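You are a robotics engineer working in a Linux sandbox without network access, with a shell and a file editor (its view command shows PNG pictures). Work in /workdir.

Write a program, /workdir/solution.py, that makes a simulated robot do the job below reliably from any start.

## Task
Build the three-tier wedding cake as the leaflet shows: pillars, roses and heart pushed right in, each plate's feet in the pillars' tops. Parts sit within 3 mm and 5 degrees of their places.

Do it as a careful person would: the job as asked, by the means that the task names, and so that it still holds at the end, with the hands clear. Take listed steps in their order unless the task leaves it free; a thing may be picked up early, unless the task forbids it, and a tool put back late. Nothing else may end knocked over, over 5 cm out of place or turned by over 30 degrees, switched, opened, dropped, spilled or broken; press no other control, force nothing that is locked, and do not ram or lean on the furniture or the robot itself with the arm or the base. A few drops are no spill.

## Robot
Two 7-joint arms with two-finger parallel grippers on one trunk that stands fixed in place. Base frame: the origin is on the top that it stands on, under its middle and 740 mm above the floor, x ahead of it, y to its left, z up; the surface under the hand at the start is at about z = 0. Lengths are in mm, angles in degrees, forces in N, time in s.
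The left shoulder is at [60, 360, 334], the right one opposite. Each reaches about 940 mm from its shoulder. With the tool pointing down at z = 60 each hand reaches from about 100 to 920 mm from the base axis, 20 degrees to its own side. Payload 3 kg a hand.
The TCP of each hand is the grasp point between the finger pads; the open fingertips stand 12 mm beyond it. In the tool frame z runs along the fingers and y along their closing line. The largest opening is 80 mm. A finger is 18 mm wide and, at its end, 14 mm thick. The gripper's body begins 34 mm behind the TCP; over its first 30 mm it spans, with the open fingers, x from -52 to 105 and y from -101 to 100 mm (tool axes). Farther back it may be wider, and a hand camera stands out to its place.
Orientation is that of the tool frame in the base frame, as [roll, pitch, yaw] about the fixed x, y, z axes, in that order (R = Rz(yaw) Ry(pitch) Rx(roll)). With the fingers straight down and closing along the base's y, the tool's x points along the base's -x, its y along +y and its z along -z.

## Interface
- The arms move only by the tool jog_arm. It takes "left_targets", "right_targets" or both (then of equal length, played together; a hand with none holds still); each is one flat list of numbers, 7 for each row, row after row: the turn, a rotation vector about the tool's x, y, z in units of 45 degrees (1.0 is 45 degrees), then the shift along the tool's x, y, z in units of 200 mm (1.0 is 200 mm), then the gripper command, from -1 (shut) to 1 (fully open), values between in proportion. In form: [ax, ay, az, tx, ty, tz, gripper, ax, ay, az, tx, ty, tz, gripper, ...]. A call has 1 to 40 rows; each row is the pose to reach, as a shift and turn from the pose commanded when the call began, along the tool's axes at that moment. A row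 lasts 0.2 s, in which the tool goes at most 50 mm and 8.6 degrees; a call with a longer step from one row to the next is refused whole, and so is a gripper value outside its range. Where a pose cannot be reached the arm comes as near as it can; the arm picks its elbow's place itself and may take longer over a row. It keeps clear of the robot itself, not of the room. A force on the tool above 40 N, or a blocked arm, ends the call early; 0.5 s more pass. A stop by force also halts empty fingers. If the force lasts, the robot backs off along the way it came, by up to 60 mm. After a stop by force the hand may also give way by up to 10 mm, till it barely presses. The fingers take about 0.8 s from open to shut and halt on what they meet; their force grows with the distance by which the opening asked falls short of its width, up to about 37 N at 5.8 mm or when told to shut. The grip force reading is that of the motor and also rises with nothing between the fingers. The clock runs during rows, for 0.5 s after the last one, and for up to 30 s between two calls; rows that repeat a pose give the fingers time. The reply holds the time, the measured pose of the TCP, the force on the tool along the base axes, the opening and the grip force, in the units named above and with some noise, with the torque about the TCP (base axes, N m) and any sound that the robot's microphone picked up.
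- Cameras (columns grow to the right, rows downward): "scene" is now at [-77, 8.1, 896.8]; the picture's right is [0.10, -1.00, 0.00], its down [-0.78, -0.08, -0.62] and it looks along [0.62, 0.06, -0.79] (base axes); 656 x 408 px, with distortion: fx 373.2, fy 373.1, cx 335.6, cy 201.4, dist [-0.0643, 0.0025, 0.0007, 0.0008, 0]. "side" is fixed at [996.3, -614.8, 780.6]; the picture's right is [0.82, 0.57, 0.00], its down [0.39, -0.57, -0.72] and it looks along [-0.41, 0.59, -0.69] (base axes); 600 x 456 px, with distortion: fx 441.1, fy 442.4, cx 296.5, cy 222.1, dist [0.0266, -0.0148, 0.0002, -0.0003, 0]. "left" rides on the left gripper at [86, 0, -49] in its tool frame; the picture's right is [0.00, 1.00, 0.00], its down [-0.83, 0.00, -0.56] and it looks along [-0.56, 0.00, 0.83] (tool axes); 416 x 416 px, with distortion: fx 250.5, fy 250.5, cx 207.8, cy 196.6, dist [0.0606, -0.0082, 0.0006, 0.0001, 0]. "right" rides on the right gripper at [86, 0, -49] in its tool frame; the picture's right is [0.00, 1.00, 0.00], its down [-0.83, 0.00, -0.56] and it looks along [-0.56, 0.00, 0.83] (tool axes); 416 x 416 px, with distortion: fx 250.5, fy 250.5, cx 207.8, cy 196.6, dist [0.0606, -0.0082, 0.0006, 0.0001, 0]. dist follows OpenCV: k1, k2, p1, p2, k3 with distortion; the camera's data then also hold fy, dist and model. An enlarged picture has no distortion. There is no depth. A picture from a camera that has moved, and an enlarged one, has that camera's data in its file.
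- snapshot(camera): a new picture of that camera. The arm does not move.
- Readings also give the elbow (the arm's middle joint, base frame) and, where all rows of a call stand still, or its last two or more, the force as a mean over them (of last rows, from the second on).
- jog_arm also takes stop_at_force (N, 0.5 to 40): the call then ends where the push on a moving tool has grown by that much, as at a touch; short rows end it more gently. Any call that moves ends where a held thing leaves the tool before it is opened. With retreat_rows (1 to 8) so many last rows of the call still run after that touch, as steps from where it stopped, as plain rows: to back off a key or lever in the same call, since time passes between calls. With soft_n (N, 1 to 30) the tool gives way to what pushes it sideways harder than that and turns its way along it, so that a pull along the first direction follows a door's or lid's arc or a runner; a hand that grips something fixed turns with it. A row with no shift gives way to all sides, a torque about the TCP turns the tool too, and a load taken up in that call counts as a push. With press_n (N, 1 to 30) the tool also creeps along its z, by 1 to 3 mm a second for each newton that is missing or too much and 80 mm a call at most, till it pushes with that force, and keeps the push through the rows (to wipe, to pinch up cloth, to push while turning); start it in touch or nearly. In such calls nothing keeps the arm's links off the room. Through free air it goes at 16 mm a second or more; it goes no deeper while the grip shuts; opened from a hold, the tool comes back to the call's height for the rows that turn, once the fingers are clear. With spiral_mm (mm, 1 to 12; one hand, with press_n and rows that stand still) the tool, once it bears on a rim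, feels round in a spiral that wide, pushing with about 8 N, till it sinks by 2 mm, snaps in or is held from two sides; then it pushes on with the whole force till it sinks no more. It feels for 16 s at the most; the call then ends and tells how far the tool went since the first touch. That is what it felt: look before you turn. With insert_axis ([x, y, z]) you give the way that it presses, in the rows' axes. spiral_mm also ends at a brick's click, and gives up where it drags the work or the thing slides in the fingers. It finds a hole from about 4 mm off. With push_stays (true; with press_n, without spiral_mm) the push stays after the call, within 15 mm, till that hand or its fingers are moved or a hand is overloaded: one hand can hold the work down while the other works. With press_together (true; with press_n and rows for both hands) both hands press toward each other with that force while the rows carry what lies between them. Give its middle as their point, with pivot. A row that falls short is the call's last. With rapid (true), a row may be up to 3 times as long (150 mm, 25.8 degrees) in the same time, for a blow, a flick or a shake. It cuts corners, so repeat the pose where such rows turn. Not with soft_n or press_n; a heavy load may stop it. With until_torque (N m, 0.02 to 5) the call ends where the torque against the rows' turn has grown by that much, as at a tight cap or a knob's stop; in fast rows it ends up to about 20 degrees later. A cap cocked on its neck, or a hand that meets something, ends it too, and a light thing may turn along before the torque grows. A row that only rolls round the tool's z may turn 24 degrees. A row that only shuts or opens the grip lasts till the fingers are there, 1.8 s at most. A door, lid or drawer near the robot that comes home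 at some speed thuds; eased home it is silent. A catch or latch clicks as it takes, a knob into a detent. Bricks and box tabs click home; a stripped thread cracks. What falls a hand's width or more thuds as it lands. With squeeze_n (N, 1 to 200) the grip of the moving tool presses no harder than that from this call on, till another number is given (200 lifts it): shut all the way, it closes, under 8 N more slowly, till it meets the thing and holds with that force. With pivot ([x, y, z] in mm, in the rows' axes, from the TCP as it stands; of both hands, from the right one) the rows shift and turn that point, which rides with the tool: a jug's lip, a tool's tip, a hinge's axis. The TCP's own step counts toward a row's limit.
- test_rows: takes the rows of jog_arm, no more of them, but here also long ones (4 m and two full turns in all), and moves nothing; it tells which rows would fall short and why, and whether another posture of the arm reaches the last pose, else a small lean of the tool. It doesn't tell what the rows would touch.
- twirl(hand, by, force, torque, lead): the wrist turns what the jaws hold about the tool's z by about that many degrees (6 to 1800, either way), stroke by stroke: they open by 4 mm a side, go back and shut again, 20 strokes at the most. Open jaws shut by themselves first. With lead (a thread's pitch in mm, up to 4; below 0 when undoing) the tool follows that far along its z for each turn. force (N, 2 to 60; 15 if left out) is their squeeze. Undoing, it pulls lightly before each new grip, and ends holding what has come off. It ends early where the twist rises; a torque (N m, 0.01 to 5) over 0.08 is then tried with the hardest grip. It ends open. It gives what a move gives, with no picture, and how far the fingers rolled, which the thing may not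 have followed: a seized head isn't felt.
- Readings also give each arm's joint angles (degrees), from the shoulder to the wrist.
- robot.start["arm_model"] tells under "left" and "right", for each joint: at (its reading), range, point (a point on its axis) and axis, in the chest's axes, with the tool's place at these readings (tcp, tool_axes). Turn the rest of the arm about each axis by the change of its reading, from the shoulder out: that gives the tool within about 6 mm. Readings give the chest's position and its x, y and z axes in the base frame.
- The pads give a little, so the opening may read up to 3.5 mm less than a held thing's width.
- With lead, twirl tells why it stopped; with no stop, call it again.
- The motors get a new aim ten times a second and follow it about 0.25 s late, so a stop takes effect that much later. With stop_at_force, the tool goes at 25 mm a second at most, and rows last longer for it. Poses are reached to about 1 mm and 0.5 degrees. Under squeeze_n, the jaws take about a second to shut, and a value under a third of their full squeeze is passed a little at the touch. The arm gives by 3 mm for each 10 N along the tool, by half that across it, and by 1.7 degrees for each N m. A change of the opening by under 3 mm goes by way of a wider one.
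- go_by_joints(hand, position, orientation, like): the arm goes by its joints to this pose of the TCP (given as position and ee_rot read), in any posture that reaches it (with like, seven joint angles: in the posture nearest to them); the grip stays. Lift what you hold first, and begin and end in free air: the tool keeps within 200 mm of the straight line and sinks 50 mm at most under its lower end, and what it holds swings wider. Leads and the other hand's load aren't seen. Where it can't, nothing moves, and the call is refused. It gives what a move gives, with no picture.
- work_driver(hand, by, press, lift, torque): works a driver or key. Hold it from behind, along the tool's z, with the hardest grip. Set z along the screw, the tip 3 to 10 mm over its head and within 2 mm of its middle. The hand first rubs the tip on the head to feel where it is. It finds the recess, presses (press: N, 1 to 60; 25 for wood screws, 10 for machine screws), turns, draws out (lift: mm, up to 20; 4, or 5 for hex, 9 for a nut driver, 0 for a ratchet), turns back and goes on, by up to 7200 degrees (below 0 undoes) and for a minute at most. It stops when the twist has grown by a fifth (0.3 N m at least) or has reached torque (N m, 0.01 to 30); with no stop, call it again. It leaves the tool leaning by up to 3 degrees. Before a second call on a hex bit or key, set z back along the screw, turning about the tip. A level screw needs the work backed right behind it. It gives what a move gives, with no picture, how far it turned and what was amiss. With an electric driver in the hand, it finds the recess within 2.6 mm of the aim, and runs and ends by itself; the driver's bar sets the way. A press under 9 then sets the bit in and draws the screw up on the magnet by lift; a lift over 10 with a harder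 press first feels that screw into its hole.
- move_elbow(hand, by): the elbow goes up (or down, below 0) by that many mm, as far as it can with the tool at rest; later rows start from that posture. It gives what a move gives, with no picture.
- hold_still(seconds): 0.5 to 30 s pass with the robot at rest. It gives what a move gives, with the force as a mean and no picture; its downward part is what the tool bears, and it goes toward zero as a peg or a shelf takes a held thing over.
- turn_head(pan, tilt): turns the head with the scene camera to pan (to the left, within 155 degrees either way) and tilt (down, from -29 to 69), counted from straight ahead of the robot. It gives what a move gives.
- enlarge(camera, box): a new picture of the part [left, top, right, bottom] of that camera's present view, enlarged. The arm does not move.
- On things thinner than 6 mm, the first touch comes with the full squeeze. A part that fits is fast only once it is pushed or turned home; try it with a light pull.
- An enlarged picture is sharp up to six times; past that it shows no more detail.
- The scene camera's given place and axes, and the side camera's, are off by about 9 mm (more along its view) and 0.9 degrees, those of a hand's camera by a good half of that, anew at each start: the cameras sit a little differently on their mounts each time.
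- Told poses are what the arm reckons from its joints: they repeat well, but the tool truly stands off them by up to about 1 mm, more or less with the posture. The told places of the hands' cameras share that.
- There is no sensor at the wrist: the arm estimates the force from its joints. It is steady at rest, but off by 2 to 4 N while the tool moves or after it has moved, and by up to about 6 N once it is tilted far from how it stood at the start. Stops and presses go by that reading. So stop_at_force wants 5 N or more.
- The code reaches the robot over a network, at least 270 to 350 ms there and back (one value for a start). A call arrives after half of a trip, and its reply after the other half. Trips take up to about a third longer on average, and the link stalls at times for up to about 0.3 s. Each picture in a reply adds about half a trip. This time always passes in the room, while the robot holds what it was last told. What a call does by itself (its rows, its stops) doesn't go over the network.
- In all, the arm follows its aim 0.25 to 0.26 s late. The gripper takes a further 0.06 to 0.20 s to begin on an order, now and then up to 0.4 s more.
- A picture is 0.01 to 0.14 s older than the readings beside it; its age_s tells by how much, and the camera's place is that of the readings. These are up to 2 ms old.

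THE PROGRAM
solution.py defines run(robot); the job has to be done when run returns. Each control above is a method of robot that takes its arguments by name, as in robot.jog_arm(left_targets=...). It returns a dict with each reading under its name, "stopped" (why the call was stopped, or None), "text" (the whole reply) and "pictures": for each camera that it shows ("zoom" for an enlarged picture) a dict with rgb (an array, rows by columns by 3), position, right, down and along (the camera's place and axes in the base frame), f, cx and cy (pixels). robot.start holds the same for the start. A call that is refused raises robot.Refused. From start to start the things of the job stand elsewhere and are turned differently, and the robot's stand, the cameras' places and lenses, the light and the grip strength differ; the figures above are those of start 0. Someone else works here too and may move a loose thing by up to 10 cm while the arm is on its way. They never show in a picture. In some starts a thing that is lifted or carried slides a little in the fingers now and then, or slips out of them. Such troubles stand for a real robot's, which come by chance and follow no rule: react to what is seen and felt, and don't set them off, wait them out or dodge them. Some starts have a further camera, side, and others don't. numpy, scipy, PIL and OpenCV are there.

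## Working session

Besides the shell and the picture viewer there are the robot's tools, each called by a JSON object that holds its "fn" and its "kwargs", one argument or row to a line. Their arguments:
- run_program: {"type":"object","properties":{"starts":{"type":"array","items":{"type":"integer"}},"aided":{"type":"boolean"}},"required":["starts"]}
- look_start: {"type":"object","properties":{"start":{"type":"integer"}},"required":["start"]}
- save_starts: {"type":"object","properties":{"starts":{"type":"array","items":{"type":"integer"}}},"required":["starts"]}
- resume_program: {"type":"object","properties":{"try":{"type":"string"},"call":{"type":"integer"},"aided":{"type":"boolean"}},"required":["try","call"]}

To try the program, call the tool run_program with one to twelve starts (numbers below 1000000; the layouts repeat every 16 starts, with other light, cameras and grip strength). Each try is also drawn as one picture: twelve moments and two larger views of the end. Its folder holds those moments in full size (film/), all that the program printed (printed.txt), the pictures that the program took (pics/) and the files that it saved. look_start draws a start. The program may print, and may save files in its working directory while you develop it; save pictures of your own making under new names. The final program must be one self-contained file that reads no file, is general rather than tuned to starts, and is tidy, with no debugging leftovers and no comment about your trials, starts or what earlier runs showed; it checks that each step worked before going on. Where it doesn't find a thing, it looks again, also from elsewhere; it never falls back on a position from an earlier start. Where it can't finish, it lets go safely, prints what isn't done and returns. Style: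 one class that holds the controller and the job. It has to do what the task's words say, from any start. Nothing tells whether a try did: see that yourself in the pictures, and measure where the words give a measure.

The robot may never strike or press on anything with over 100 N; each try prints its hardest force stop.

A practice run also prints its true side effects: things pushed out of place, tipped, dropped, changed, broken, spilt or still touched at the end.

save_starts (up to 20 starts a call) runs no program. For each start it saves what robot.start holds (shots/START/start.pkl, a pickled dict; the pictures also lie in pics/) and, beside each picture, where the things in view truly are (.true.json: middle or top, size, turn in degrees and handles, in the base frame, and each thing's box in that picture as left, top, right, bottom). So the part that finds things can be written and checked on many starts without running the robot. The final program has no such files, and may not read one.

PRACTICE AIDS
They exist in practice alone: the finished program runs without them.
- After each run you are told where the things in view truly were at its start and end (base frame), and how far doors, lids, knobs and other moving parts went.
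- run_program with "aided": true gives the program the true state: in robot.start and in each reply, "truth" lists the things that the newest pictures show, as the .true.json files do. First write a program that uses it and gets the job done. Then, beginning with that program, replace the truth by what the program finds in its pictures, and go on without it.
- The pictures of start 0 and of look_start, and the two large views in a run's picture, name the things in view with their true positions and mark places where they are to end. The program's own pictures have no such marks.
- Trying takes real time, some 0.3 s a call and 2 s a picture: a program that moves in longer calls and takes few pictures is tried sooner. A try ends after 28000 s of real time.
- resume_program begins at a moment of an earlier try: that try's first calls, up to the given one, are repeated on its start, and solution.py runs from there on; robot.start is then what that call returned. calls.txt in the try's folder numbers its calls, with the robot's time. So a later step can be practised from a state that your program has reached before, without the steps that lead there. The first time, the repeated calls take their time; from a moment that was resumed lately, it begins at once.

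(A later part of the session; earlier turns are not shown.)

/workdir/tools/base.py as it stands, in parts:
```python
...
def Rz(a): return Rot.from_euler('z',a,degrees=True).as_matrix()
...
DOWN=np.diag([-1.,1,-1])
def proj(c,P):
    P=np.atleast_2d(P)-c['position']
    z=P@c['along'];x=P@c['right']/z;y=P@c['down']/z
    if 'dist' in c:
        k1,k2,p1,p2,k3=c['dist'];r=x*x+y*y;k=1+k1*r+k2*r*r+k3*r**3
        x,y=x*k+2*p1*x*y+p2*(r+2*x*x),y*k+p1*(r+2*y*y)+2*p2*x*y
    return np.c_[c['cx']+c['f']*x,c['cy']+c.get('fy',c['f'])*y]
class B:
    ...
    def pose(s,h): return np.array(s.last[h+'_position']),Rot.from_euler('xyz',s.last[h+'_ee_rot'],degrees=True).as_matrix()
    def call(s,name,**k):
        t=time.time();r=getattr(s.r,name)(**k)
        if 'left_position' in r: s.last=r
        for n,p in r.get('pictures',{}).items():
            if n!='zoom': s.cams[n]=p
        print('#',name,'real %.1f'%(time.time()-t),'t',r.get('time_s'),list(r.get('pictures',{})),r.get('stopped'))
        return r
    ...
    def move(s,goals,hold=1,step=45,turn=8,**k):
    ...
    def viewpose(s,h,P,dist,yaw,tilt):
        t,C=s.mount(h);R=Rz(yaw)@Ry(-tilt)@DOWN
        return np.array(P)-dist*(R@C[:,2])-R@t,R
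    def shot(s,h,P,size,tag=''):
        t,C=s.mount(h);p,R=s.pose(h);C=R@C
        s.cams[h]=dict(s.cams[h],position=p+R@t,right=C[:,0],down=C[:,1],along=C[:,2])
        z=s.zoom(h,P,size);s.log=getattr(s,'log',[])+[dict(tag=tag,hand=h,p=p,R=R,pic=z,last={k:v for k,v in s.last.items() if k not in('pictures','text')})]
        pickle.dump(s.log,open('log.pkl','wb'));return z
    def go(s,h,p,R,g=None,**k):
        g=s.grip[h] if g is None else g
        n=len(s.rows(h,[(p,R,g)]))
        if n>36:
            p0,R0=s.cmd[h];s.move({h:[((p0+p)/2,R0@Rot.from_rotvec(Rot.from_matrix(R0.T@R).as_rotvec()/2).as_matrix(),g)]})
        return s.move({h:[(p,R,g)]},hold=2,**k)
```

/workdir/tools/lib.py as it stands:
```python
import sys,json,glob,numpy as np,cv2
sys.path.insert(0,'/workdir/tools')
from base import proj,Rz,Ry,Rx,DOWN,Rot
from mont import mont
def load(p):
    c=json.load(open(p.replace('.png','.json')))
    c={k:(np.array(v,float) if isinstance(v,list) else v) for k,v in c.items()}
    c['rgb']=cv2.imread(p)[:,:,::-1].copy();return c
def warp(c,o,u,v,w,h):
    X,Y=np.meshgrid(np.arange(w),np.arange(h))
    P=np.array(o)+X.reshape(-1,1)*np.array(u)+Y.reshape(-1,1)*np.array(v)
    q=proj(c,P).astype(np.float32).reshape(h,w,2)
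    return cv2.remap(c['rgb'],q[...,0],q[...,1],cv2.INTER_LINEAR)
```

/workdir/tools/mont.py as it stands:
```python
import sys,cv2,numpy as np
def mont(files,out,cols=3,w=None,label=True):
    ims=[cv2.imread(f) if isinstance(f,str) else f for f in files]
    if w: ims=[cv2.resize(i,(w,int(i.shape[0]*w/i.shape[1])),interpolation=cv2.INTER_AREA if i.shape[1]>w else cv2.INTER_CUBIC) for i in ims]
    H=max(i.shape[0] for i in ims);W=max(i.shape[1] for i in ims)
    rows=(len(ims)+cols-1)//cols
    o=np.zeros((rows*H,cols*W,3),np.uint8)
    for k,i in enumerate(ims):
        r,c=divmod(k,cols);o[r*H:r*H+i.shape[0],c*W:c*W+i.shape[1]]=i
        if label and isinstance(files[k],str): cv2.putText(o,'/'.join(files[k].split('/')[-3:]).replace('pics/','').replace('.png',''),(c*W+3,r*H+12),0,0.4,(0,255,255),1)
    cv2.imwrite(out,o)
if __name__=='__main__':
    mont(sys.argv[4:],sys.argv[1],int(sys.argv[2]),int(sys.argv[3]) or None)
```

{"fn": "run_program", "kwargs": {
  "starts": [6]
}}

```text
start 6: the program ran to its end; ended at 92 s after 49 calls; force stops 0; side effects: none; picture: runs/004_start6/film.png
truly, at the start (base frame, mm): middle cake tier middle [533.0, 310.0, 62.0], turned 106.0 degrees; top cake tier middle [534.0, -223.0, 57.0], turned 86.0 degrees; heart topper middle [749.0, 473.0, 60.0], turned 94.0 degrees; tall white pillar middle [694.0, -311.0, 56.0], turned 105.0 degrees; short gold pillar middle [752.0, -296.0, 53.0], turned 105.0 degrees; sugar rose middle [763.0, 281.0, 47.0], turned 94.0 degrees; tall white pillar middle [678.0, -250.0, 56.0], turned 105.0 degrees; short gold pillar middle [736.0, -235.0, 53.0], turned 105.0 degrees; sugar rose middle [758.0, 345.0, 47.0], turned 94.0 degrees; tall white pillar middle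 [662.0, -189.0, 56.0], turned 105.0 degrees; short gold pillar middle [720.0, -174.0, 53.0], turned 105.0 degrees; sugar rose middle [753.0, 409.0, 47.0], turned 94.0 degrees; bottom cake tier middle [615.0, 50.0, 44.0], turned 90.0 degrees; wide wooden riser middle [533.0, 310.0, 18.0], turned 106.0 degrees; narrow wooden riser middle [534.0, -223.0, 18.0], turned 86.0 degrees; wedding cake leaflet middle [295.0, -197.0, 133.0], turned 99.0 degrees
truly, at the end (base frame, mm): middle cake tier middle [533.0, 310.0, 62.0], turned 106.0 degrees; top cake tier middle [534.0, -223.0, 57.0], turned 86.0 degrees; heart topper middle [749.0, 473.0, 60.0], turned 94.0 degrees; tall white pillar middle [694.0, -311.0, 56.0], turned 105.0 degrees; short gold pillar middle [752.0, -296.0, 53.0], turned 105.0 degrees; sugar rose middle [763.0, 281.0, 47.0], turned 94.0 degrees; tall white pillar middle [678.0, -250.0, 56.0], turned 105.0 degrees; short gold pillar middle [736.0, -235.0, 53.0], turned 105.0 degrees; sugar rose middle [758.0, 345.0, 47.0], turned 94.0 degrees; tall white pillar middle [662.0, -189.0, 56.0], turned 105.0 degrees; short gold pillar middle [720.0, -174.0, 53.0], turned 105.0 degrees; sugar rose middle [753.0, 409.0, 47.0], turned 94.0 degrees; narrow wooden riser middle [534.0, -223.0, 18.0], turned 86.0 degrees; pillar block middle [707.0, -242.0, 22.0], turned 105.0 degrees; wedding cake leaflet middle [295.0, -197.0, 133.0], turned 99.0 degrees; bottom cake tier middle [615.0, 50.0, 44.0], turned 90.0 degrees
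 real 3.3 t 65.7 [] None
   right at [630.7  50.1 264.2] err [ 0.  -0.2  0.2] [-0.09  0.   -0.06] F [-0.1, -0.3, -0.8] M [0.1, 0.06, -0.19] gap 80.0 0.1 q [25.5, 53.2, 13.2, 46.3, 3.7, 102.0, 35.6]
   >> right joints allow a turn about the tool's z of: [90.0, -250.0]
# enlarge real 1.9 t None ['zoom'] None
# jog_arm real 3.9 t 69.3 [] None
   right at [615.   50.3 264.9] err [ 0.2 -0.1  0.2] [ 0.   0.3 -0. ] F [0.9, 0.5, -0.6] M [0.01, 0.01, -0.22] gap 80.0 0.0 q [29.6, 43.8, 16.1, 62.6, -19.8, 93.4, -24.8]
   >> right joints allow a turn about the tool's z of: [150.0, -190.0]
# enlarge real 1.6 t None ['zoom'] None
# jog_arm real 3.3 t 72.7 [] None
   right at [624.7  38.4 264.1] err [0.2 0.2 0. ] [-0.01 -0.14 -0.07] F [-0.6, -0.2, -0.2] M [-0.05, 0.08, -0.11] gap 80.0 0.0 q [19.1, 30.7, 24.4, 88.6, -30.0, 66.3, -76.4]
   >> right joints allow a turn about the tool's z of: [210.0, -140.0]
# enlarge real 1.9 t None ['zoom'] None
# jog_arm real 3.8 t 76.3 [] None
   right at [591.7 -13.4 219.5] err [-0.1 -0.3 -0.2] [ 0.03  0.09 -0.08] F [-1.6, 1.0, 0.8] M [-0.08, -0.1, -0.06] gap 80.0 0.0 q [9.7, 20.1, 23.5, 113.4, -2.5, 40.2, -36.7]
   >> right joints allow a turn about the tool's z of: [170.0, -200.0]
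# enlarge real 1.4 t None ['zoom'] None
# jog_arm real 4.8 t 81.3 [] None
   right at [616.   50.2 264.8] err [0.6 0.2 0.1] [-0.14  0.01  0.13] F [-0.1, -0.2, -0.4] M [0.05, -0.13, -0.17] gap 80.0 0.1 q [24.5, 30.8, 9.0, 86.0, 16.4, 67.3, 75.4]
   >> right joints allow a turn about the tool's z of: [50.0, -320.0]
# enlarge real 1.7 t None ['zoom'] None
# jog_arm real 4.1 t 85.3 [] None
   right at [5.287e+02 4.000e-01 3.121e+02] err [ 0.1 -0.2  0. ] [ 0.17  0.1  -0.  ] F [0.1, 1.3, 0.0] M [-0.08, 0.05, -0.16] gap 80.0 0.1 q [22.1, 8.7, 16.2, 110.9, -2.5, 60.7, 9.3]
   >> right joints allow a turn about the tool's z of: [110.0, -220.0]
# enlarge real 1.4 t None ['zoom'] None
# jog_arm real 2.6 t 88.1 [] None
   right at [ 599.9 -200.   300.4] err [-0.1  0.   0.4] [ 0.1 -0.1  0.1] F [0.3, 0.1, 0.2] M [0.03, 0.07, -0.1] gap 80.0 0.1 q [11.1, 4.3, 5.5, 118.0, -0.5, 57.5, 16.8]
   >> right joints allow a turn about the tool's z of: [100.0, -220.0]
# jog_arm real 5.1 t 91.2 [] None
   right at [ 550.4 -193.5  219.1] err [-0.3  0.1  0. ] [0.04 0.08 0.05] F [0.0, 0.5, -1.2] M [-0.04, 0.02, -0.12] gap 80.0 0.2 q [15.0, 17.0, 10.5, 111.8, -19.8, 77.9, -25.6]
   >> right joints allow a turn about the tool's z of: [150.0, -190.0]
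# enlarge real 1.5 t None ['zoom'] None
```

```bash
cd /workdir; d=$(ls -d runs/* | tail -1); grep -v '^#\|>>' $d/printed.txt | cut -c1-200; ls $d; python3 tools/mont.py /tmp/m.png 5 0 $(ls $d/pics/*.png | tail -n +5)
```

```text
(array([ 85.80109105,  -0.55024976, -48.4       ]), array([[-1.04532943e-03, -8.26701708e-01, -5.62596700e-01],
       [ 9.99999699e-01,  2.57134451e-04, -2.38191961e-03],
       [ 2.10000000e-03, -5.62600000e-01,  8.26700000e-01]])) (array([ 85.8       ,   0.22895564, -49.00109774]), array([[-1.40000000e-03, -8.27500000e-01, -5.61400000e-01],
       [ 1.00001136e+00, -2.59662061e-04, -2.01145610e-03],
       [ 1.50931812e-03, -5.61402514e-01,  8.27512063e-01]]))
   right at [ 620.3 -480.1  329.7] err [ 0.3 -0.1 -0.3] [-0.1  0.1  0. ] F [0.6, 2.4, 0.3] M [-0.29, 0.09, -0.11] gap 80.0 0.1 q [-4.7, 4.5, -7.6, 113.3, 0.5, 62.3, -12.4]
   left at [630.8  51.  264.7] err [ 0.2 -0.2  0.2] [ 0.09 -0.2   0.16] F [1.3, 1.9, 0.7] M [-0.23, 0.25, -0.15] gap 80.0 0.1 q [18.3, 37.3, 9.9, 72.7, 5.1, 92.6, 26.7]
   left at [615.7  50.2 264.9] err [-0.4 -0.1 -0.3] [-0.12 -0.25  0.03] F [3.0, 0.7, 0.4] M [0.21, 0.19, -0.13] gap 80.0 0.0 q [19.6, 29.5, 16.6, 86.2, -19.5, 82.6, -29.1]
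   left at [625.6  61.  264.7] err [-0.1  0.   0.2] [-0.05 -0.21  0.05] F [1.6, 0.4, 1.3] M [0.07, 0.21, -0.02] gap 80.0 0.1 q [9.9, 19.9, 23.7, 104.7, -27.2, 57.8, -82.9]
   left at [593.5 114.2 220. ] err [ 0.6  0.4 -0. ] [ 0.1  -0.28  0.15] F [2.0, -1.2, 0.9] M [0.18, 0.29, -0.05] gap 80.0 0.0 q [2.0, 12.5, 21.9, 123.4, 4.0, 38.1, -49.7]
   left at [614.3  50.4 264.8] err [ 0.2 -0.3 -0.4] [-0.22  0.02 -0.17] F [1.4, 0.4, -2.1] M [-0.07, 0.59, -0.22] gap 80.0 0.1 q [15.6, 20.0, 9.7, 102.7, 19.4, 60.9, 74.6]
   left at [515.8  51.2 312.9] err [ 0.7 -0.1  0.5] [-0.2 -0.2  0.1] F [1.8, 0.1, -1.6] M [0.14, 0.17, -0.09] gap 80.0 0.1 q [19.3, 1.5, 14.9, 119.8, -0.4, 58.5, 34.5]
   left at [567.3 310.9 229.7] err [ 0.4 -0.2  0.1] [ 0.09 -0.1  -0.25] F [2.7, 1.0, -0.1] M [-0.22, 0.44, -0.15] gap 80.0 0.0 q [3.2, 18.0, 1.6, 107.6, 1.8, 84.3, 4.0]
   left at [416.4 311.7 165.5] err [-0.   0.6  0.2] [-0.18 -0.    0.12] F [1.2, -1.5, -0.5] M [0.51, 0.22, 0.06] gap 80.0 0.0 q [133.2, 34.6, -102.1, 166.6, 94.6, 19.8, -55.6]
   left at [619.6 329.8 250.3] err [-0.4 -0.2  0.3] [ 0.1 -0.1 -0.1] F [-1.1, -1.6, -0.5] M [0.16, 0.0, -0.09] gap 80.0 0.1 q [77.4, 36.2, -81.9, 119.3, 41.4, 62.0, -25.0]
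   left at [726.1 409.9 177.1] err [-0.2 -0.1  0.2] [ 0.  -0.2  0. ] F [0.9, 0.3, -2.1] M [0.02, 0.11, 0.01] gap 80.0 0.0 q [44.4, 51.0, -61.6, 96.1, 49.4, 64.1, -31.8]
   left at [620.  199.9 400.5] err [ 0.  -0.1  0.5] [ 0.1 -0.2 -0.1] F [1.1, -1.2, -2.9] M [0.13, 0.37, -0.24] gap 80.0 0.0 q [91.2, 32.7, -91.5, 102.0, 33.1, 80.5, -6.7]
   left at [620.9  81.6 373.6] err [-0.4 -0.1  0. ] [ 0.   -0.06  0.28] F [2.3, -0.1, -0.1] M [0.14, 0.55, -0.43] gap 80.0 0.1 q [123.3, -26.2, -99.4, 116.3, 38.6, 44.8, -96.4]
   right at [ 620.3 -129.5  300.2] err [0.3 0.5 0.2] [-0.2 -0.   0. ] F [-0.3, 1.1, 0.6] M [-0.25, -0.02, -0.24] gap 80.0 0.0 q [14.4, 11.6, 8.5, 108.4, -2.2, 60.2, 23.9]
   right at [ 620.3 -130.1  300. ] err [ 0.3 -0.1  0. ] [-0.   0.2  0.1] F [-0.5, 0.3, -1.4] M [0.03, -0.12, -0.18] gap 80.0 0.1 q [7.3, 12.0, 16.0, 108.3, -3.6, 60.3, -65.3]
   right at [ 620.3 -130.1  299.9] err [ 0.3 -0.1 -0.1] [0.  0.2 0. ] F [-0.6, 0.3, -0.9] M [0.08, -0.21, -0.16] gap 0.0 22.2 q [7.3, 12.0, 16.0, 108.3, -3.6, 60.3, -65.2]
   left at [620.6 330.  400.6] err [0.6 0.  0.6] [ 0.1  0.1 -0.1] F [-0.8, -0.7, -0.1] M [-0.11, -0.18, -0.16] gap 80.0 0.0 q [59.4, 0.2, -56.4, 108.2, 0.0, 71.8, 3.0]
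   right at [620.  -99.7 299.7] err [ 0.   0.3 -0.3] [ 0.2  0.2 -0.1] F [0.7, -0.6, 0.3] M [0.03, 0.03, 0.1] gap 80.0 0.1 q [16.5, 13.7, 9.0, 105.6, -2.2, 60.9, 26.5]
   right at [630.7  50.1 264.2] err [ 0.  -0.2  0.2] [-0.09  0.   -0.06] F [-0.1, -0.3, -0.8] M [0.1, 0.06, -0.19] gap 80.0 0.1 q [25.5, 53.2, 13.2, 46.3, 3.7, 102.0, 35.6]
   right at [615.   50.3 264.9] err [ 0.2 -0.1  0.2] [ 0.   0.3 -0. ] F [0.9, 0.5, -0.6] M [0.01, 0.01, -0.22] gap 80.0 0.0 q [29.6, 43.8, 16.1, 62.6, -19.8, 93.4, -24.8]
   right at [624.7  38.4 264.1] err [0.2 0.2 0. ] [-0.01 -0.14 -0.07] F [-0.6, -0.2, -0.2] M [-0.05, 0.08, -0.11] gap 80.0 0.0 q [19.1, 30.7, 24.4, 88.6, -30.0, 66.3, -76.4]
   right at [591.7 -13.4 219.5] err [-0.1 -0.3 -0.2] [ 0.03  0.09 -0.08] F [-1.6, 1.0, 0.8] M [-0.08, -0.1, -0.06] gap 80.0 0.0 q [9.7, 20.1, 23.5, 113.4, -2.5, 40.2, -36.7]
   right at [616.   50.2 264.8] err [0.6 0.2 0.1] [-0.14  0.01  0.13] F [-0.1, -0.2, -0.4] M [0.05, -0.13, -0.17] gap 80.0 0.1 q [24.5, 30.8, 9.0, 86.0, 16.4, 67.3, 75.4]
   right at [5.287e+02 4.000e-01 3.121e+02] err [ 0.1 -0.2  0. ] [ 0.17  0.1  -0.  ] F [0.1, 1.3, 0.0] M [-0.08, 0.05, -0.16] gap 80.0 0.1 q [22.1, 8.7, 16.2, 110.9, -2.5, 60.7, 9.3]
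   right at [ 599.9 -200.   300.4] err [-0.1  0.   0.4] [ 0.1 -0.1  0.1] F [0.3, 0.1, 0.2] M [0.03, 0.07, -0.1] gap 80.0 0.1 q [11.1, 4.3, 5.5, 118.0, -0.5, 57.5, 16.8]
   right at [ 550.4 -193.5  219.1] err [-0.3  0.1  0. ] [0.04 0.08 0.05] F [0.0, 0.5, -1.2] M [-0.04, 0.02, -0.12] gap 80.0 0.2 q [15.0, 17.0, 10.5, 111.8, -19.8, 77.9, -25.6]
calls.txt
film
film.png
log.pkl
pics
printed.txt
solution.py
```

View /tmp/m.png

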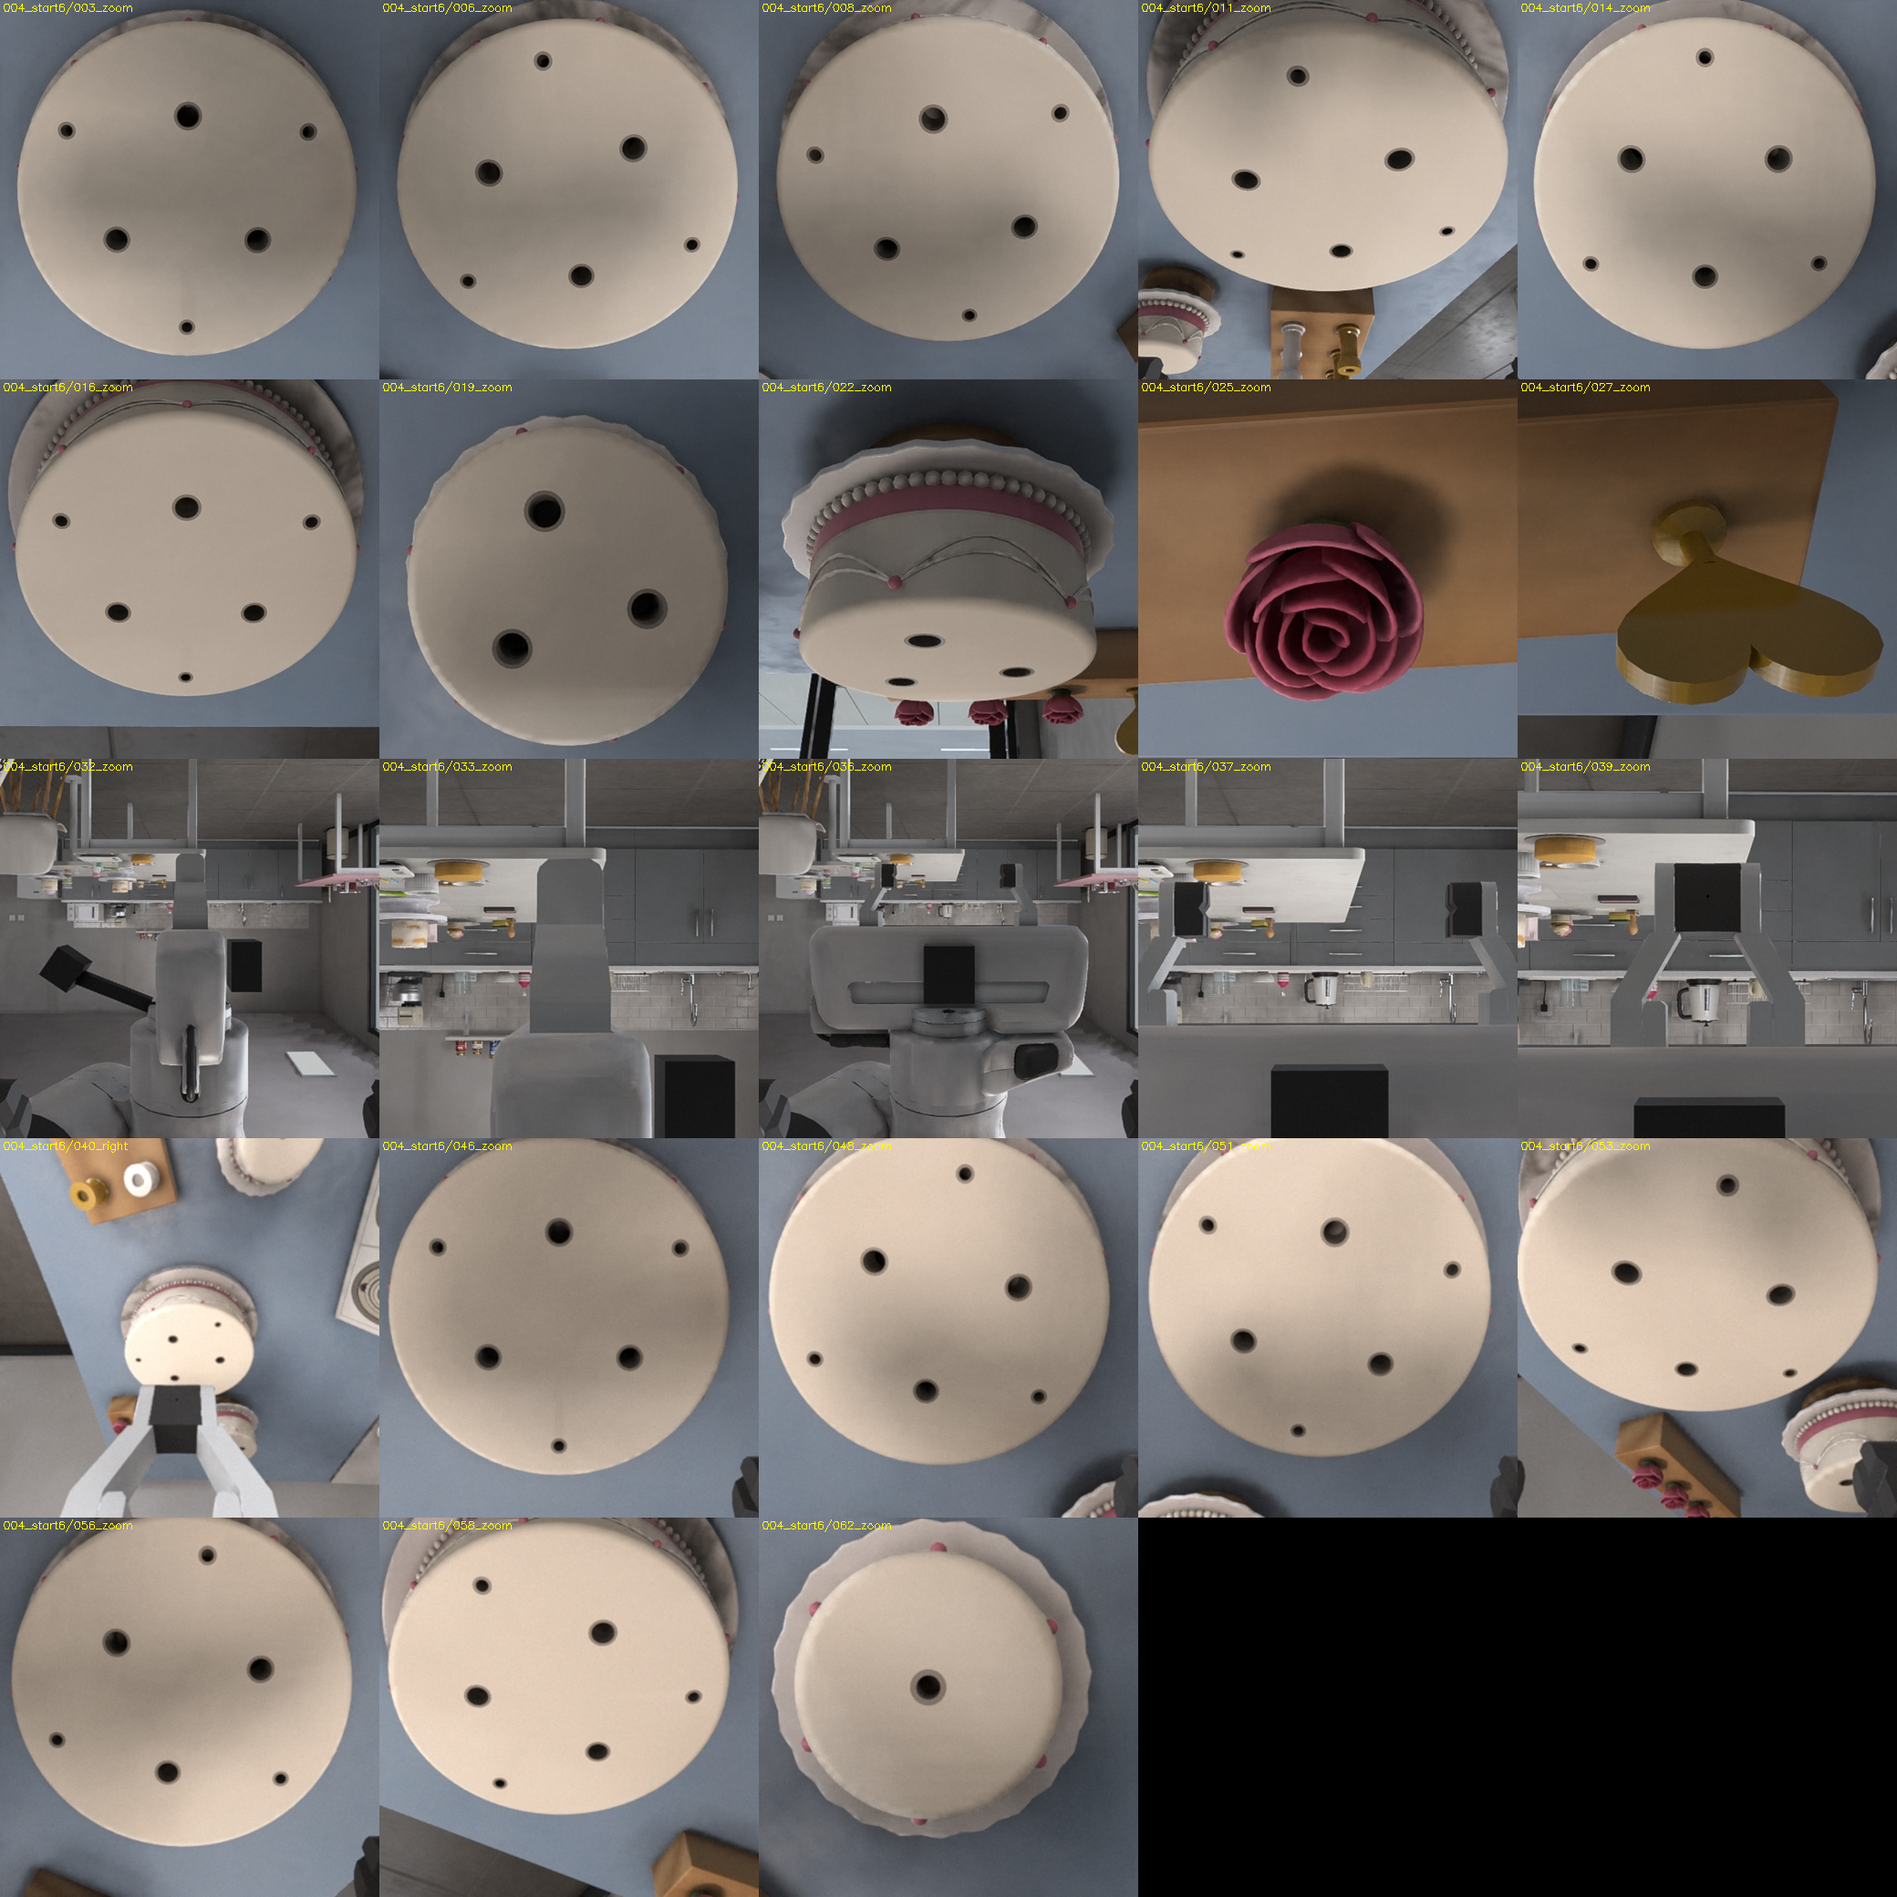

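```bash
cd /workdir; cat > /tmp/cal.py <<'E'
import sys;sys.path.insert(0,'/workdir/tools')
from lib import *
import pickle
from scipy.optimize import least_squares
from scipy.ndimage import map_coordinates
log=pickle.load(open('runs/004_start6/log.pkl','rb'))
def ray(c,u):
    u=np.atleast_2d(u);return c['along']+np.outer((u[:,0]-c['cx'])/c['f'],c['right'])+np.outer((u[:,1]-c['cy'])/c['f'],c['down'])
def onz(c,u,z):
    d=ray(c,u);return c['position']+d*((z-c['position'][2])/d[:,2])[:,None]
def holes(c,z):
    g=c['rgb'].astype(np.float32).mean(2)
    bg=cv2.morphologyEx(cv2.GaussianBlur(g,(0,0),1),cv2.MORPH_CLOSE,np.ones((61,61)))
    m=(g<0.8*bg).astype(np.uint8)
    n,lab,st,ce=cv2.connectedComponentsWithStats(m);out=[]
    for i in range(1,n):
        if not 40<st[i,4]<3000 or (g/bg)[lab==i].min()>0.25: continue
        ys,xs=np.nonzero(lab==i);P=onz(c,np.c_[xs,ys],z);C=P.mean(0);r=np.linalg.norm(P-C,axis=1).max()
        if r>10 or np.sqrt(2*((P-C)**2).sum(1).mean())<0.85*r: continue
        for it in range(2):
            a=np.arange(48)*np.pi/24;D=np.c_[np.cos(a),np.sin(a),0*a];s=np.arange(r-1.3,r+2.5,0.05)
            Q=C+D[:,None]*s[None,:,None];u=proj(c,Q.reshape(-1,3));v=map_coordinates(g,[u[:,1],u[:,0]],order=1).reshape(48,-1)
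            th=v[:,-10:].mean(1)*0.8;k=len(s)-np.argmax((v<th[:,None])[:,::-1],1)-1
            rr=s[k];x=np.linalg.lstsq(np.c_[D[:,:2],np.ones(48)],rr,rcond=None)[0];C[:2]+=x[:2];r=x[2]
        out.append((proj(c,C)[0],C,r))
    return out
def pattern(x,y,yaw,z,r1,r2):
    a=np.radians(yaw+90+np.arange(3)*120);b=a+np.pi
    return np.r_[np.c_[x+r1*np.cos(a),y+r1*np.sin(a),z+0*a],np.c_[x+r2*np.cos(b),y+r2*np.sin(b),z+0*a]]
def corr(e,x,f=1):
    c=dict(e['pic']);R=e['R'];Q=R@Rot.from_rotvec(np.radians(x[3:6])).as_matrix()@R.T
    c['position']=c['position']+R@x[:3];c['f']=c['f']*f
    for k in('right','down','along'):c[k]=Q@c[k]
    return c
cal={}
for h in('left','right'):
    E=[e for e in log if e['hand']==h and e['tag']=='bot'];obs=[]
    for e in E:
        P=pattern(615,50,90,88,48,84)
        for u,C,r in holes(e['pic'],88):
            d=np.linalg.norm(P-C,axis=1)
            if d.min()<20: obs.append((e,d.argmin(),u,r))
    print(h,len(obs),np.mean([o[3] for o in obs if o[1]<3]),np.mean([o[3] for o in obs if o[1]>=3]))
    for mode in range(3):
        def res(x):
            P=pattern(*x[6:12]);r=[(proj(corr(e,x,1+x[12]/100),P[i])[0]-u)*0.55 for e,i,u,_ in obs]
            return np.r_[np.concatenate(r),x[12]*(100 if mode!=1 else 0.001),(x[9]-88)*(100 if mode==2 else 0)]
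        s=least_squares(res,np.r_[np.zeros(6),615,50,90,88,48,84,0]);print(np.round(s.x,2),'rms',np.sqrt(np.mean(s.fun**2)))
        if mode==0: print(np.round(s.fun[:-2].reshape(-1,2).T,1))
    cal[h]=s.x
pickle.dump(cal,open('/tmp/cal6.pkl','wb'))
for e in log:
    if e['tag'] in('mid','top'):
        c=corr(e,cal[e['hand']]);H=holes(c,95 if e['tag']=='mid' else 85);P=np.array([x[1] for x in H])
        if len(P):print(e['tag'],P.mean(0),np.linalg.norm(P-P.mean(0),axis=1),np.degrees(np.arctan2(*(P-P.mean(0))[:,1::-1].T)),[x[2] for x in H])
E
python3 /tmp/cal.py
```

```text
left 36 8.24573033180815 5.1205311438012115
[-1.4800e+00 -2.9100e+00  1.0640e+01 -3.4000e-01  2.3000e-01 -5.1000e-01
  6.1542e+02  4.8560e+01  9.0130e+01  8.8160e+01  4.7800e+01  7.8670e+01
 -0.0000e+00] rms 0.1154141580722107
[[-0.1 -0.  -0.  -0.  -0.  -0.   0.2  0.2  0.1  0.1  0.1  0.1  0.1 -0.
  -0.  -0.   0.1  0.1 -0.1 -0.2 -0.  -0.2 -0.1 -0.   0.  -0.   0.1 -0.1
   0.1  0.1 -0.   0.1 -0.1 -0.  -0.1 -0.1]
 [-0.2 -0.2 -0.2 -0.2 -0.2 -0.2  0.1  0.2  0.2  0.1  0.1  0.2 -0.1 -0.1
   0.  -0.1 -0.  -0.2  0.1  0.  -0.1 -0.1 -0.1 -0.2  0.   0.1  0.1  0.3
   0.2  0.3 -0.  -0.1  0.1 -0.   0.   0. ]]
[-1.4200e+00 -2.9100e+00  1.0630e+01 -3.5000e-01  2.3000e-01 -5.0000e-01
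  6.1542e+02  4.8560e+01  9.0120e+01  8.8200e+01  4.8050e+01  7.9080e+01
 -5.1000e-01] rms 0.1143347988371213
[-1.4700e+00 -2.9000e+00  1.0730e+01 -3.4000e-01  2.3000e-01 -5.0000e-01
  6.1542e+02  4.8550e+01  9.0120e+01  8.8000e+01  4.7810e+01  7.8690e+01
 -0.0000e+00] rms 0.11758609750031344
right 36 7.977758386357539 4.92973548598892
[-8.5400e+00  3.5900e+00  2.6400e+00  5.0000e-02 -3.3000e-01 -5.1000e-01
  6.1553e+02  4.9270e+01  9.0150e+01  8.9130e+01  4.8070e+01  7.9120e+01
  0.0000e+00] rms 0.12081500673224045
[[ 0.   0.   0.1  0.1  0.1  0.1  0.2  0.2  0.2  0.3  0.3  0.2 -0.2 -0.1
  -0.1 -0.1 -0.1 -0.  -0.1 -0.2 -0.1 -0.3 -0.2 -0.1  0.1 -0.  -0.   0.
  -0.  -0.1 -0.1 -0.  -0.1  0.  -0.1 -0.1]
 [-0.1 -0.1 -0.1 -0.1 -0.1 -0.2  0.1  0.1  0.   0.1  0.  -0.   0.  -0.1
  -0.2  0.1 -0.1 -0.  -0.1 -0.1  0.1 -0.1  0.1  0.1  0.2  0.2  0.2  0.1
   0.   0.  -0.1  0.  -0.1  0.2  0.  -0.1]]
[-8.6000e+00  3.5600e+00  2.7700e+00  5.0000e-02 -3.3000e-01 -5.2000e-01
  6.1553e+02  4.9270e+01  9.0160e+01  8.9080e+01  4.7820e+01  7.8700e+01
  5.0000e-01] rms 0.1196824766123631
[-8.4100e+00  3.5500e+00  3.2200e+00  4.0000e-02 -3.4000e-01 -5.4000e-01
  6.1551e+02  4.9350e+01  9.0180e+01  8.8000e+01  4.8190e+01  7.9300e+01
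  0.0000e+00] rms 0.19986067668213536
mid [534.0579783  308.69397817  95.        ] [31.82119536 31.82529234 31.8155892 ] [-163.47388919   76.51019727  -43.48823612] [np.float64(7.906219067283916), np.float64(7.925615081843835), np.float64(7.909499081314102)]
mid [533.9185171  308.78229604  95.        ] [31.81465698 31.97028172 31.87405398] [-163.12740288   76.83380774  -43.38911282] [np.float64(7.3812318959785035), np.float64(7.726865472360031), np.float64(7.236762744361044)]
top [ 534.84489503 -224.02810017   85.        ] [0.] [0.] [np.float64(4.955256484348565)]
```

```bash
cd /workdir; cat >> /tmp/cal.py <<'E'
def grid(w,x0,y0,s,step=10,sy=-1):
    w=w[:,:,::-1].copy();H,W=w.shape[:2]
    for v in range(int(np.ceil(x0/step))*step,int(x0+W/s),step):
        x=int((v-x0)*s);cv2.line(w,(x,0),(x,6),(0,255,255));w[::4,x]=(0,255,255) if v else (0,0,255)
        if v%(2*step)==0:cv2.putText(w,str(v),(x-8,16),0,0.35,(0,255,255))
    for v in range(-500,500,step):
        y=int((v-y0)*s*sy)
        if 0<=y<H:
            w[y,::4]=(0,255,255) if v else (0,0,255)
            if v%(2*step)==0:cv2.putText(w,str(v),(0,y+3),0,0.35,(0,255,255))
    return w
H=[e for e in log if e['tag']=='hand'];ims=[]
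for e,s,x0,y0 in zip([H[0],H[2],H[4]],(2.2,2.2,6),(-130,-130,-45),(200,200,60)):
    c=corr(e,cal['left']);p=np.array(e['last']['right_position'])
    ims.append(grid(warp(c,p+[x0,0,y0],[1/s,0,0],[0,0,-1/s],560,500),x0,y0,s))
mont(ims,'/tmp/m.png',3)
e=[e for e in log if e['tag']=='top'][0];c=corr(e,cal['right'])
g=c['rgb'].astype(float);m=((g[...,0]-g[...,1])>0.25*g[...,0]).astype(np.uint8);n,l,st,ce=cv2.connectedComponentsWithStats(m)
P=onz(c,ce[1:][st[1:,4]>20],75)-[534.8,-224,0];print(np.hypot(P[:,0],P[:,1]),np.degrees(np.arctan2(P[:,1],P[:,0]))-86)
m=(g[...,0]-g[...,2])>0.14*g[...,0];m=cv2.morphologyEx(m.astype(np.uint8),cv2.MORPH_OPEN,np.ones((31,31)));ys,xs=np.nonzero(m);P=onz(c,np.c_[xs,ys],81);print(np.ptp(P,axis=0))
E
python3 /tmp/cal.py | tail -3
```

```text
 40.07443798 40.29272019] [-209.45864665 -149.5896619    90.34243676 -140.61797425    4.40773868
  -89.69549178   30.09107693  -29.90570261]
[7.42434127e+01 7.54859809e+01 5.68434189e-14]
```

View /tmp/m.png

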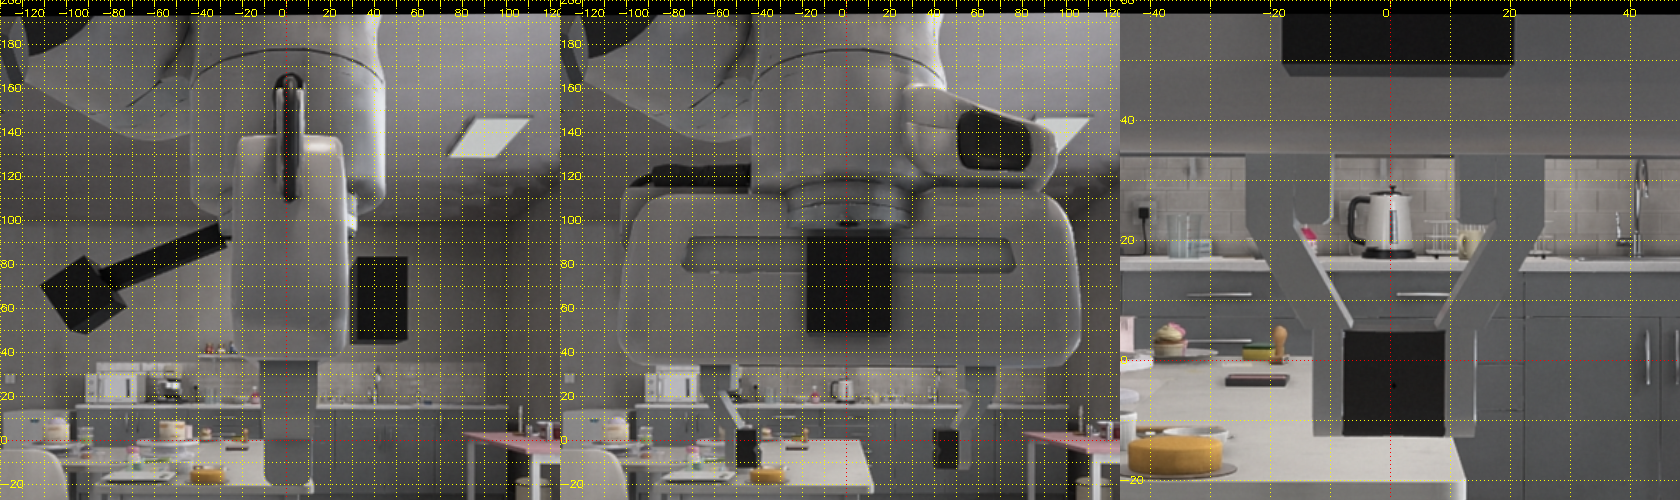

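```bash
cd /workdir
cat > /tmp/e1.py <<'E'
def run(robot):
    b=B(robot)
    b.move({'right':[([620,-200,330],DOWN)],'left':[([620,200,400],DOWN)]})
    G=np.array([620,-130,270.])
    LV=b.viewpose('left',G,280,-90,55.8)
    b.go('left',*LV)
    def show(tag,dz):
        b.go('right',G+[0,0,dz],Rz(90)@DOWN);b.shot('left',G,125,tag);b.shot('right',G,130,tag)
    def pick(P,z,g=45):
        b.go('right',[P[0],P[1],200],DOWN,g);b.go('right',[P[0],P[1],z],DOWN);b.go('right',[P[0],P[1],z],DOWN,0)
        b.call('hold_still',seconds=0.5)
        for dz in (3,8,15,30): b.go('right',[P[0],P[1],z+dz],DOWN)
        b.go('right',[P[0],P[1],250],DOWN)
    pick([736.5,-235.7],89+1-15);show('gold',22)
    b.go('right',[736.5,-235.7,250],DOWN);b.go('right',[736.5,-235.7,110],DOWN);b.go('right',[736.5,-235.7,75],DOWN,stop_at_force=10)
    b.go('right',b.cmd['right'][0],DOWN,45);b.go('right',[736.5,-235.7,250],DOWN)
    pick([662.5,-189.7],104+1-16);show('white',32)
    b.go('left',[560,330,400],DOWN)
    H=np.array([615.5-48,49.3,0])
    b.go('right',H+[0,0,260],DOWN);b.go('right',H+[0,0,89+80+10],DOWN);b.shot('right',H+[0,0,110],110,'hover')
    for z in list(range(84,52,-6))+list(range(52,40,-1)):
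        r=b.go('right',H+[0,0,89+z],DOWN)
        if abs(r['right_wrist_force'][2])>25:break
    b.shot('right',H+[0,0,100],70,'in')
    p=b.pose('right')[0]
    for dz in (1,2,3,4,5,6,8,10): b.go('right',p+[0,0,dz],DOWN)
    b.go('right',p+[0,0,10],DOWN,45);b.shot('right',H+[0,0,100],70,'in');b.go('right',p+[0,0,150],DOWN)
    T=np.array([534.8,-224,0]);R=Rz(86)@DOWN
    b.go('right',T+[0,0,300],R,80);b.go('right',T+[0,0,70],R,80,step=25);b.shot('right',T+[0,0,70],130,'top')
    b.move({'right':[(T+[0,0,70],R,0)]},hold=8,squeeze_n=4.5)
    b.call('hold_still',seconds=1)
    for dz in (3,10,30): b.go('right',T+[0,0,70+dz],R)
    b.go('right',T+[0,0,200],R,step=25);b.shot('right',T+[0,0,0],130,'riser')
    b.go('left',*LV);b.go('right',G+[0,0,30],R,step=25);b.shot('left',G,125,'topheld');b.shot('right',G+[0,0,20],130,'topheld')
    b.go('right',T+[0,0,200],R,step=25);b.go('right',T+[0,0,85],R,step=25);b.go('right',T+[0,0,70],R,stop_at_force=6)
    b.go('right',b.cmd['right'][0],R,80);b.go('right',T+[0,0,300],R)
    b.call('snapshot',camera='scene')
E
cat tools/base.py /tmp/e1.py > solution.py
```

```text
(no output)
```

{"fn": "run_program", "kwargs": {
  "starts": [6],
  "aided": true
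}}

```text
start 6: the program ran to its end; ended at 149 s after 85 calls; force stops 0; side effects: none; picture: runs/005_start6/film.png
truly, at the start (base frame, mm): middle cake tier middle [533.0, 310.0, 62.0], turned 106.0 degrees; top cake tier middle [534.0, -223.0, 57.0], turned 86.0 degrees; heart topper middle [749.0, 473.0, 60.0], turned 94.0 degrees; tall white pillar middle [694.0, -311.0, 56.0], turned 105.0 degrees; short gold pillar middle [752.0, -296.0, 53.0], turned 105.0 degrees; sugar rose middle [763.0, 281.0, 47.0], turned 94.0 degrees; tall white pillar middle [678.0, -250.0, 56.0], turned 105.0 degrees; short gold pillar middle [736.0, -235.0, 53.0], turned 105.0 degrees; sugar rose middle [758.0, 345.0, 47.0], turned 94.0 degrees; tall white pillar middle [662.0, -189.0, 56.0], turned 105.0 degrees; short gold pillar middle [720.0, -174.0, 53.0], turned 105.0 degrees; sugar rose middle [753.0, 409.0, 47.0], turned 94.0 degrees; bottom cake tier middle [615.0, 50.0, 44.0], turned 90.0 degrees; wide wooden riser middle [533.0, 310.0, 18.0], turned 106.0 degrees; narrow wooden riser middle [534.0, -223.0, 18.0], turned 86.0 degrees; wedding cake leaflet middle [295.0, -197.0, 133.0], turned 99.0 degrees
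truly, at the end (base frame, mm): middle cake tier middle [533.0, 310.0, 62.0], turned 106.0 degrees; top cake tier middle [534.0, -223.0, 57.0], turned 86.0 degrees; heart topper middle [749.0, 473.0, 60.0], turned 94.0 degrees; tall white pillar middle [693.0, -311.0, 56.0], turned 105.0 degrees; short gold pillar middle [751.0, -296.0, 53.0], turned 105.0 degrees; sugar rose middle [763.0, 281.0, 47.0], turned 94.0 degrees; tall white pillar middle [678.0, -250.0, 56.0], turned 105.0 degrees; short gold pillar middle [735.0, -236.0, 53.0], turned 105.0 degrees; sugar rose middle [758.0, 345.0, 47.0], turned 94.0 degrees; tall white pillar middle [567.0, 50.0, 100.0], turned 111.0 degrees; short gold pillar middle [720.0, -174.0, 53.0], turned 105.0 degrees; sugar rose middle [753.0, 409.0, 47.0], turned 94.0 degrees; bottom cake tier middle [615.0, 50.0, 44.0], turned 90.0 degrees; narrow wooden riser middle [534.0, -223.0, 18.0], turned 86.0 degrees; wedding cake leaflet middle [295.0, -197.0, 133.0], turned 99.0 degrees; pillar block middle [707.0, -242.0, 22.0], turned 105.0 degrees
.9, -66.1]
   >> right joints allow a turn about the tool's z of: [230.0, -180.0]
# jog_arm real 1.9 t 129.1 [] None
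   right at [ 534.5 -224.   200.1] err [-0.3  0.   0.1] [-0.11 -0.09  0.  ] F [1.2, -0.7, -2.1] M [-0.03, 0.19, -0.14] gap 67.0 2.2 q [6.0, 2.2, 10.0, 137.6, -0.8, 40.2, -69.4]
   >> right joints allow a turn about the tool's z of: [180.0, -140.0]
# enlarge real 1.6 t None ['zoom'] None
# jog_arm real 4.0 t 133.5 [] None
   left at [621.   61.4 314.1] err [-0.2 -0.3  0.5] [ 0.1  0.  -0. ] F [1.4, 2.0, 0.9] M [-0.14, 0.36, -0.31] gap 80.0 0.1 q [10.3, 12.2, 7.4, 114.8, 67.6, 56.7, -114.8]
   >> left joints allow a turn about the tool's z of: [90.0, -230.0]
# jog_arm real 2.6 t 136.2 [] None
   right at [ 619.8 -130.1  299.7] err [-0.2 -0.1 -0.3] [-0.11 -0.09  0.  ] F [0.5, 1.1, -1.3] M [-0.16, -0.02, -0.2] gap 67.0 2.3 q [10.3, 11.7, 12.9, 108.7, -3.2, 59.9, -61.5]
   >> right joints allow a turn about the tool's z of: [180.0, -150.0]
# enlarge real 1.6 t None ['zoom'] None
# enlarge real 1.1 t None ['zoom'] None
# jog_arm real 2.7 t 139.9 [] None
   right at [ 534.3 -223.6  200.5] err [-0.5  0.4  0.5] [-0.09  0.21 -0.  ] F [-0.1, 0.7, -2.7] M [-0.01, -0.05, -0.13] gap 67.0 2.1 q [5.8, 2.3, 10.2, 137.3, -0.7, 40.7, -69.5]
   >> right joints allow a turn about the tool's z of: [180.0, -140.0]
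# jog_arm real 2.2 t 142.2 [] None
   right at [ 534.6 -223.9   84.8] err [-0.2  0.1 -0.2] [-0.08  0.31 -0.  ] F [-1.6, 0.3, -1.1] M [-0.07, -0.13, -0.22] gap 67.0 2.8 q [6.8, 18.0, 8.3, 138.1, -6.3, 24.4, -65.5]
   >> right joints allow a turn about the tool's z of: [230.0, -180.0]
# jog_arm real 1.7 t 144.0 [] None
   right at [ 534.6 -223.8   70.2] err [-0.2  0.2  0.2] [-0.08  0.31 -0.  ] F [-0.9, 1.4, -0.5] M [-0.22, 0.04, -0.14] gap 67.0 2.3 q [7.2, 20.3, 7.8, 137.8, -7.1, 22.5, -64.9]
   >> right joints allow a turn about the tool's z of: [230.0, -180.0]
# jog_arm real 2.1 t 145.7 [] None
   right at [ 534.7 -223.9   70.2] err [-0.1  0.1  0.2] [-0.09  0.21 -0.  ] F [-0.8, 1.0, 0.5] M [-0.17, -0.02, -0.11] gap 80.0 0.1 q [7.2, 20.3, 7.8, 137.8, -7.1, 22.5, -64.9]
   >> right joints allow a turn about the tool's z of: [230.0, -180.0]
# jog_arm real 1.7 t 148.2 [] None
   right at [ 534.6 -224.2  300. ] err [-0.2 -0.2  0. ] [-0.1   0.01 -0.  ] F [0.5, 1.6, 0.6] M [-0.14, 0.04, -0.19] gap 80.0 0.0 q [5.0, -7.2, 10.8, 131.7, 1.6, 55.4, -71.2]
   >> right joints allow a turn about the tool's z of: [190.0, -140.0]
# snapshot real 1.4 t None ['scene'] None
```

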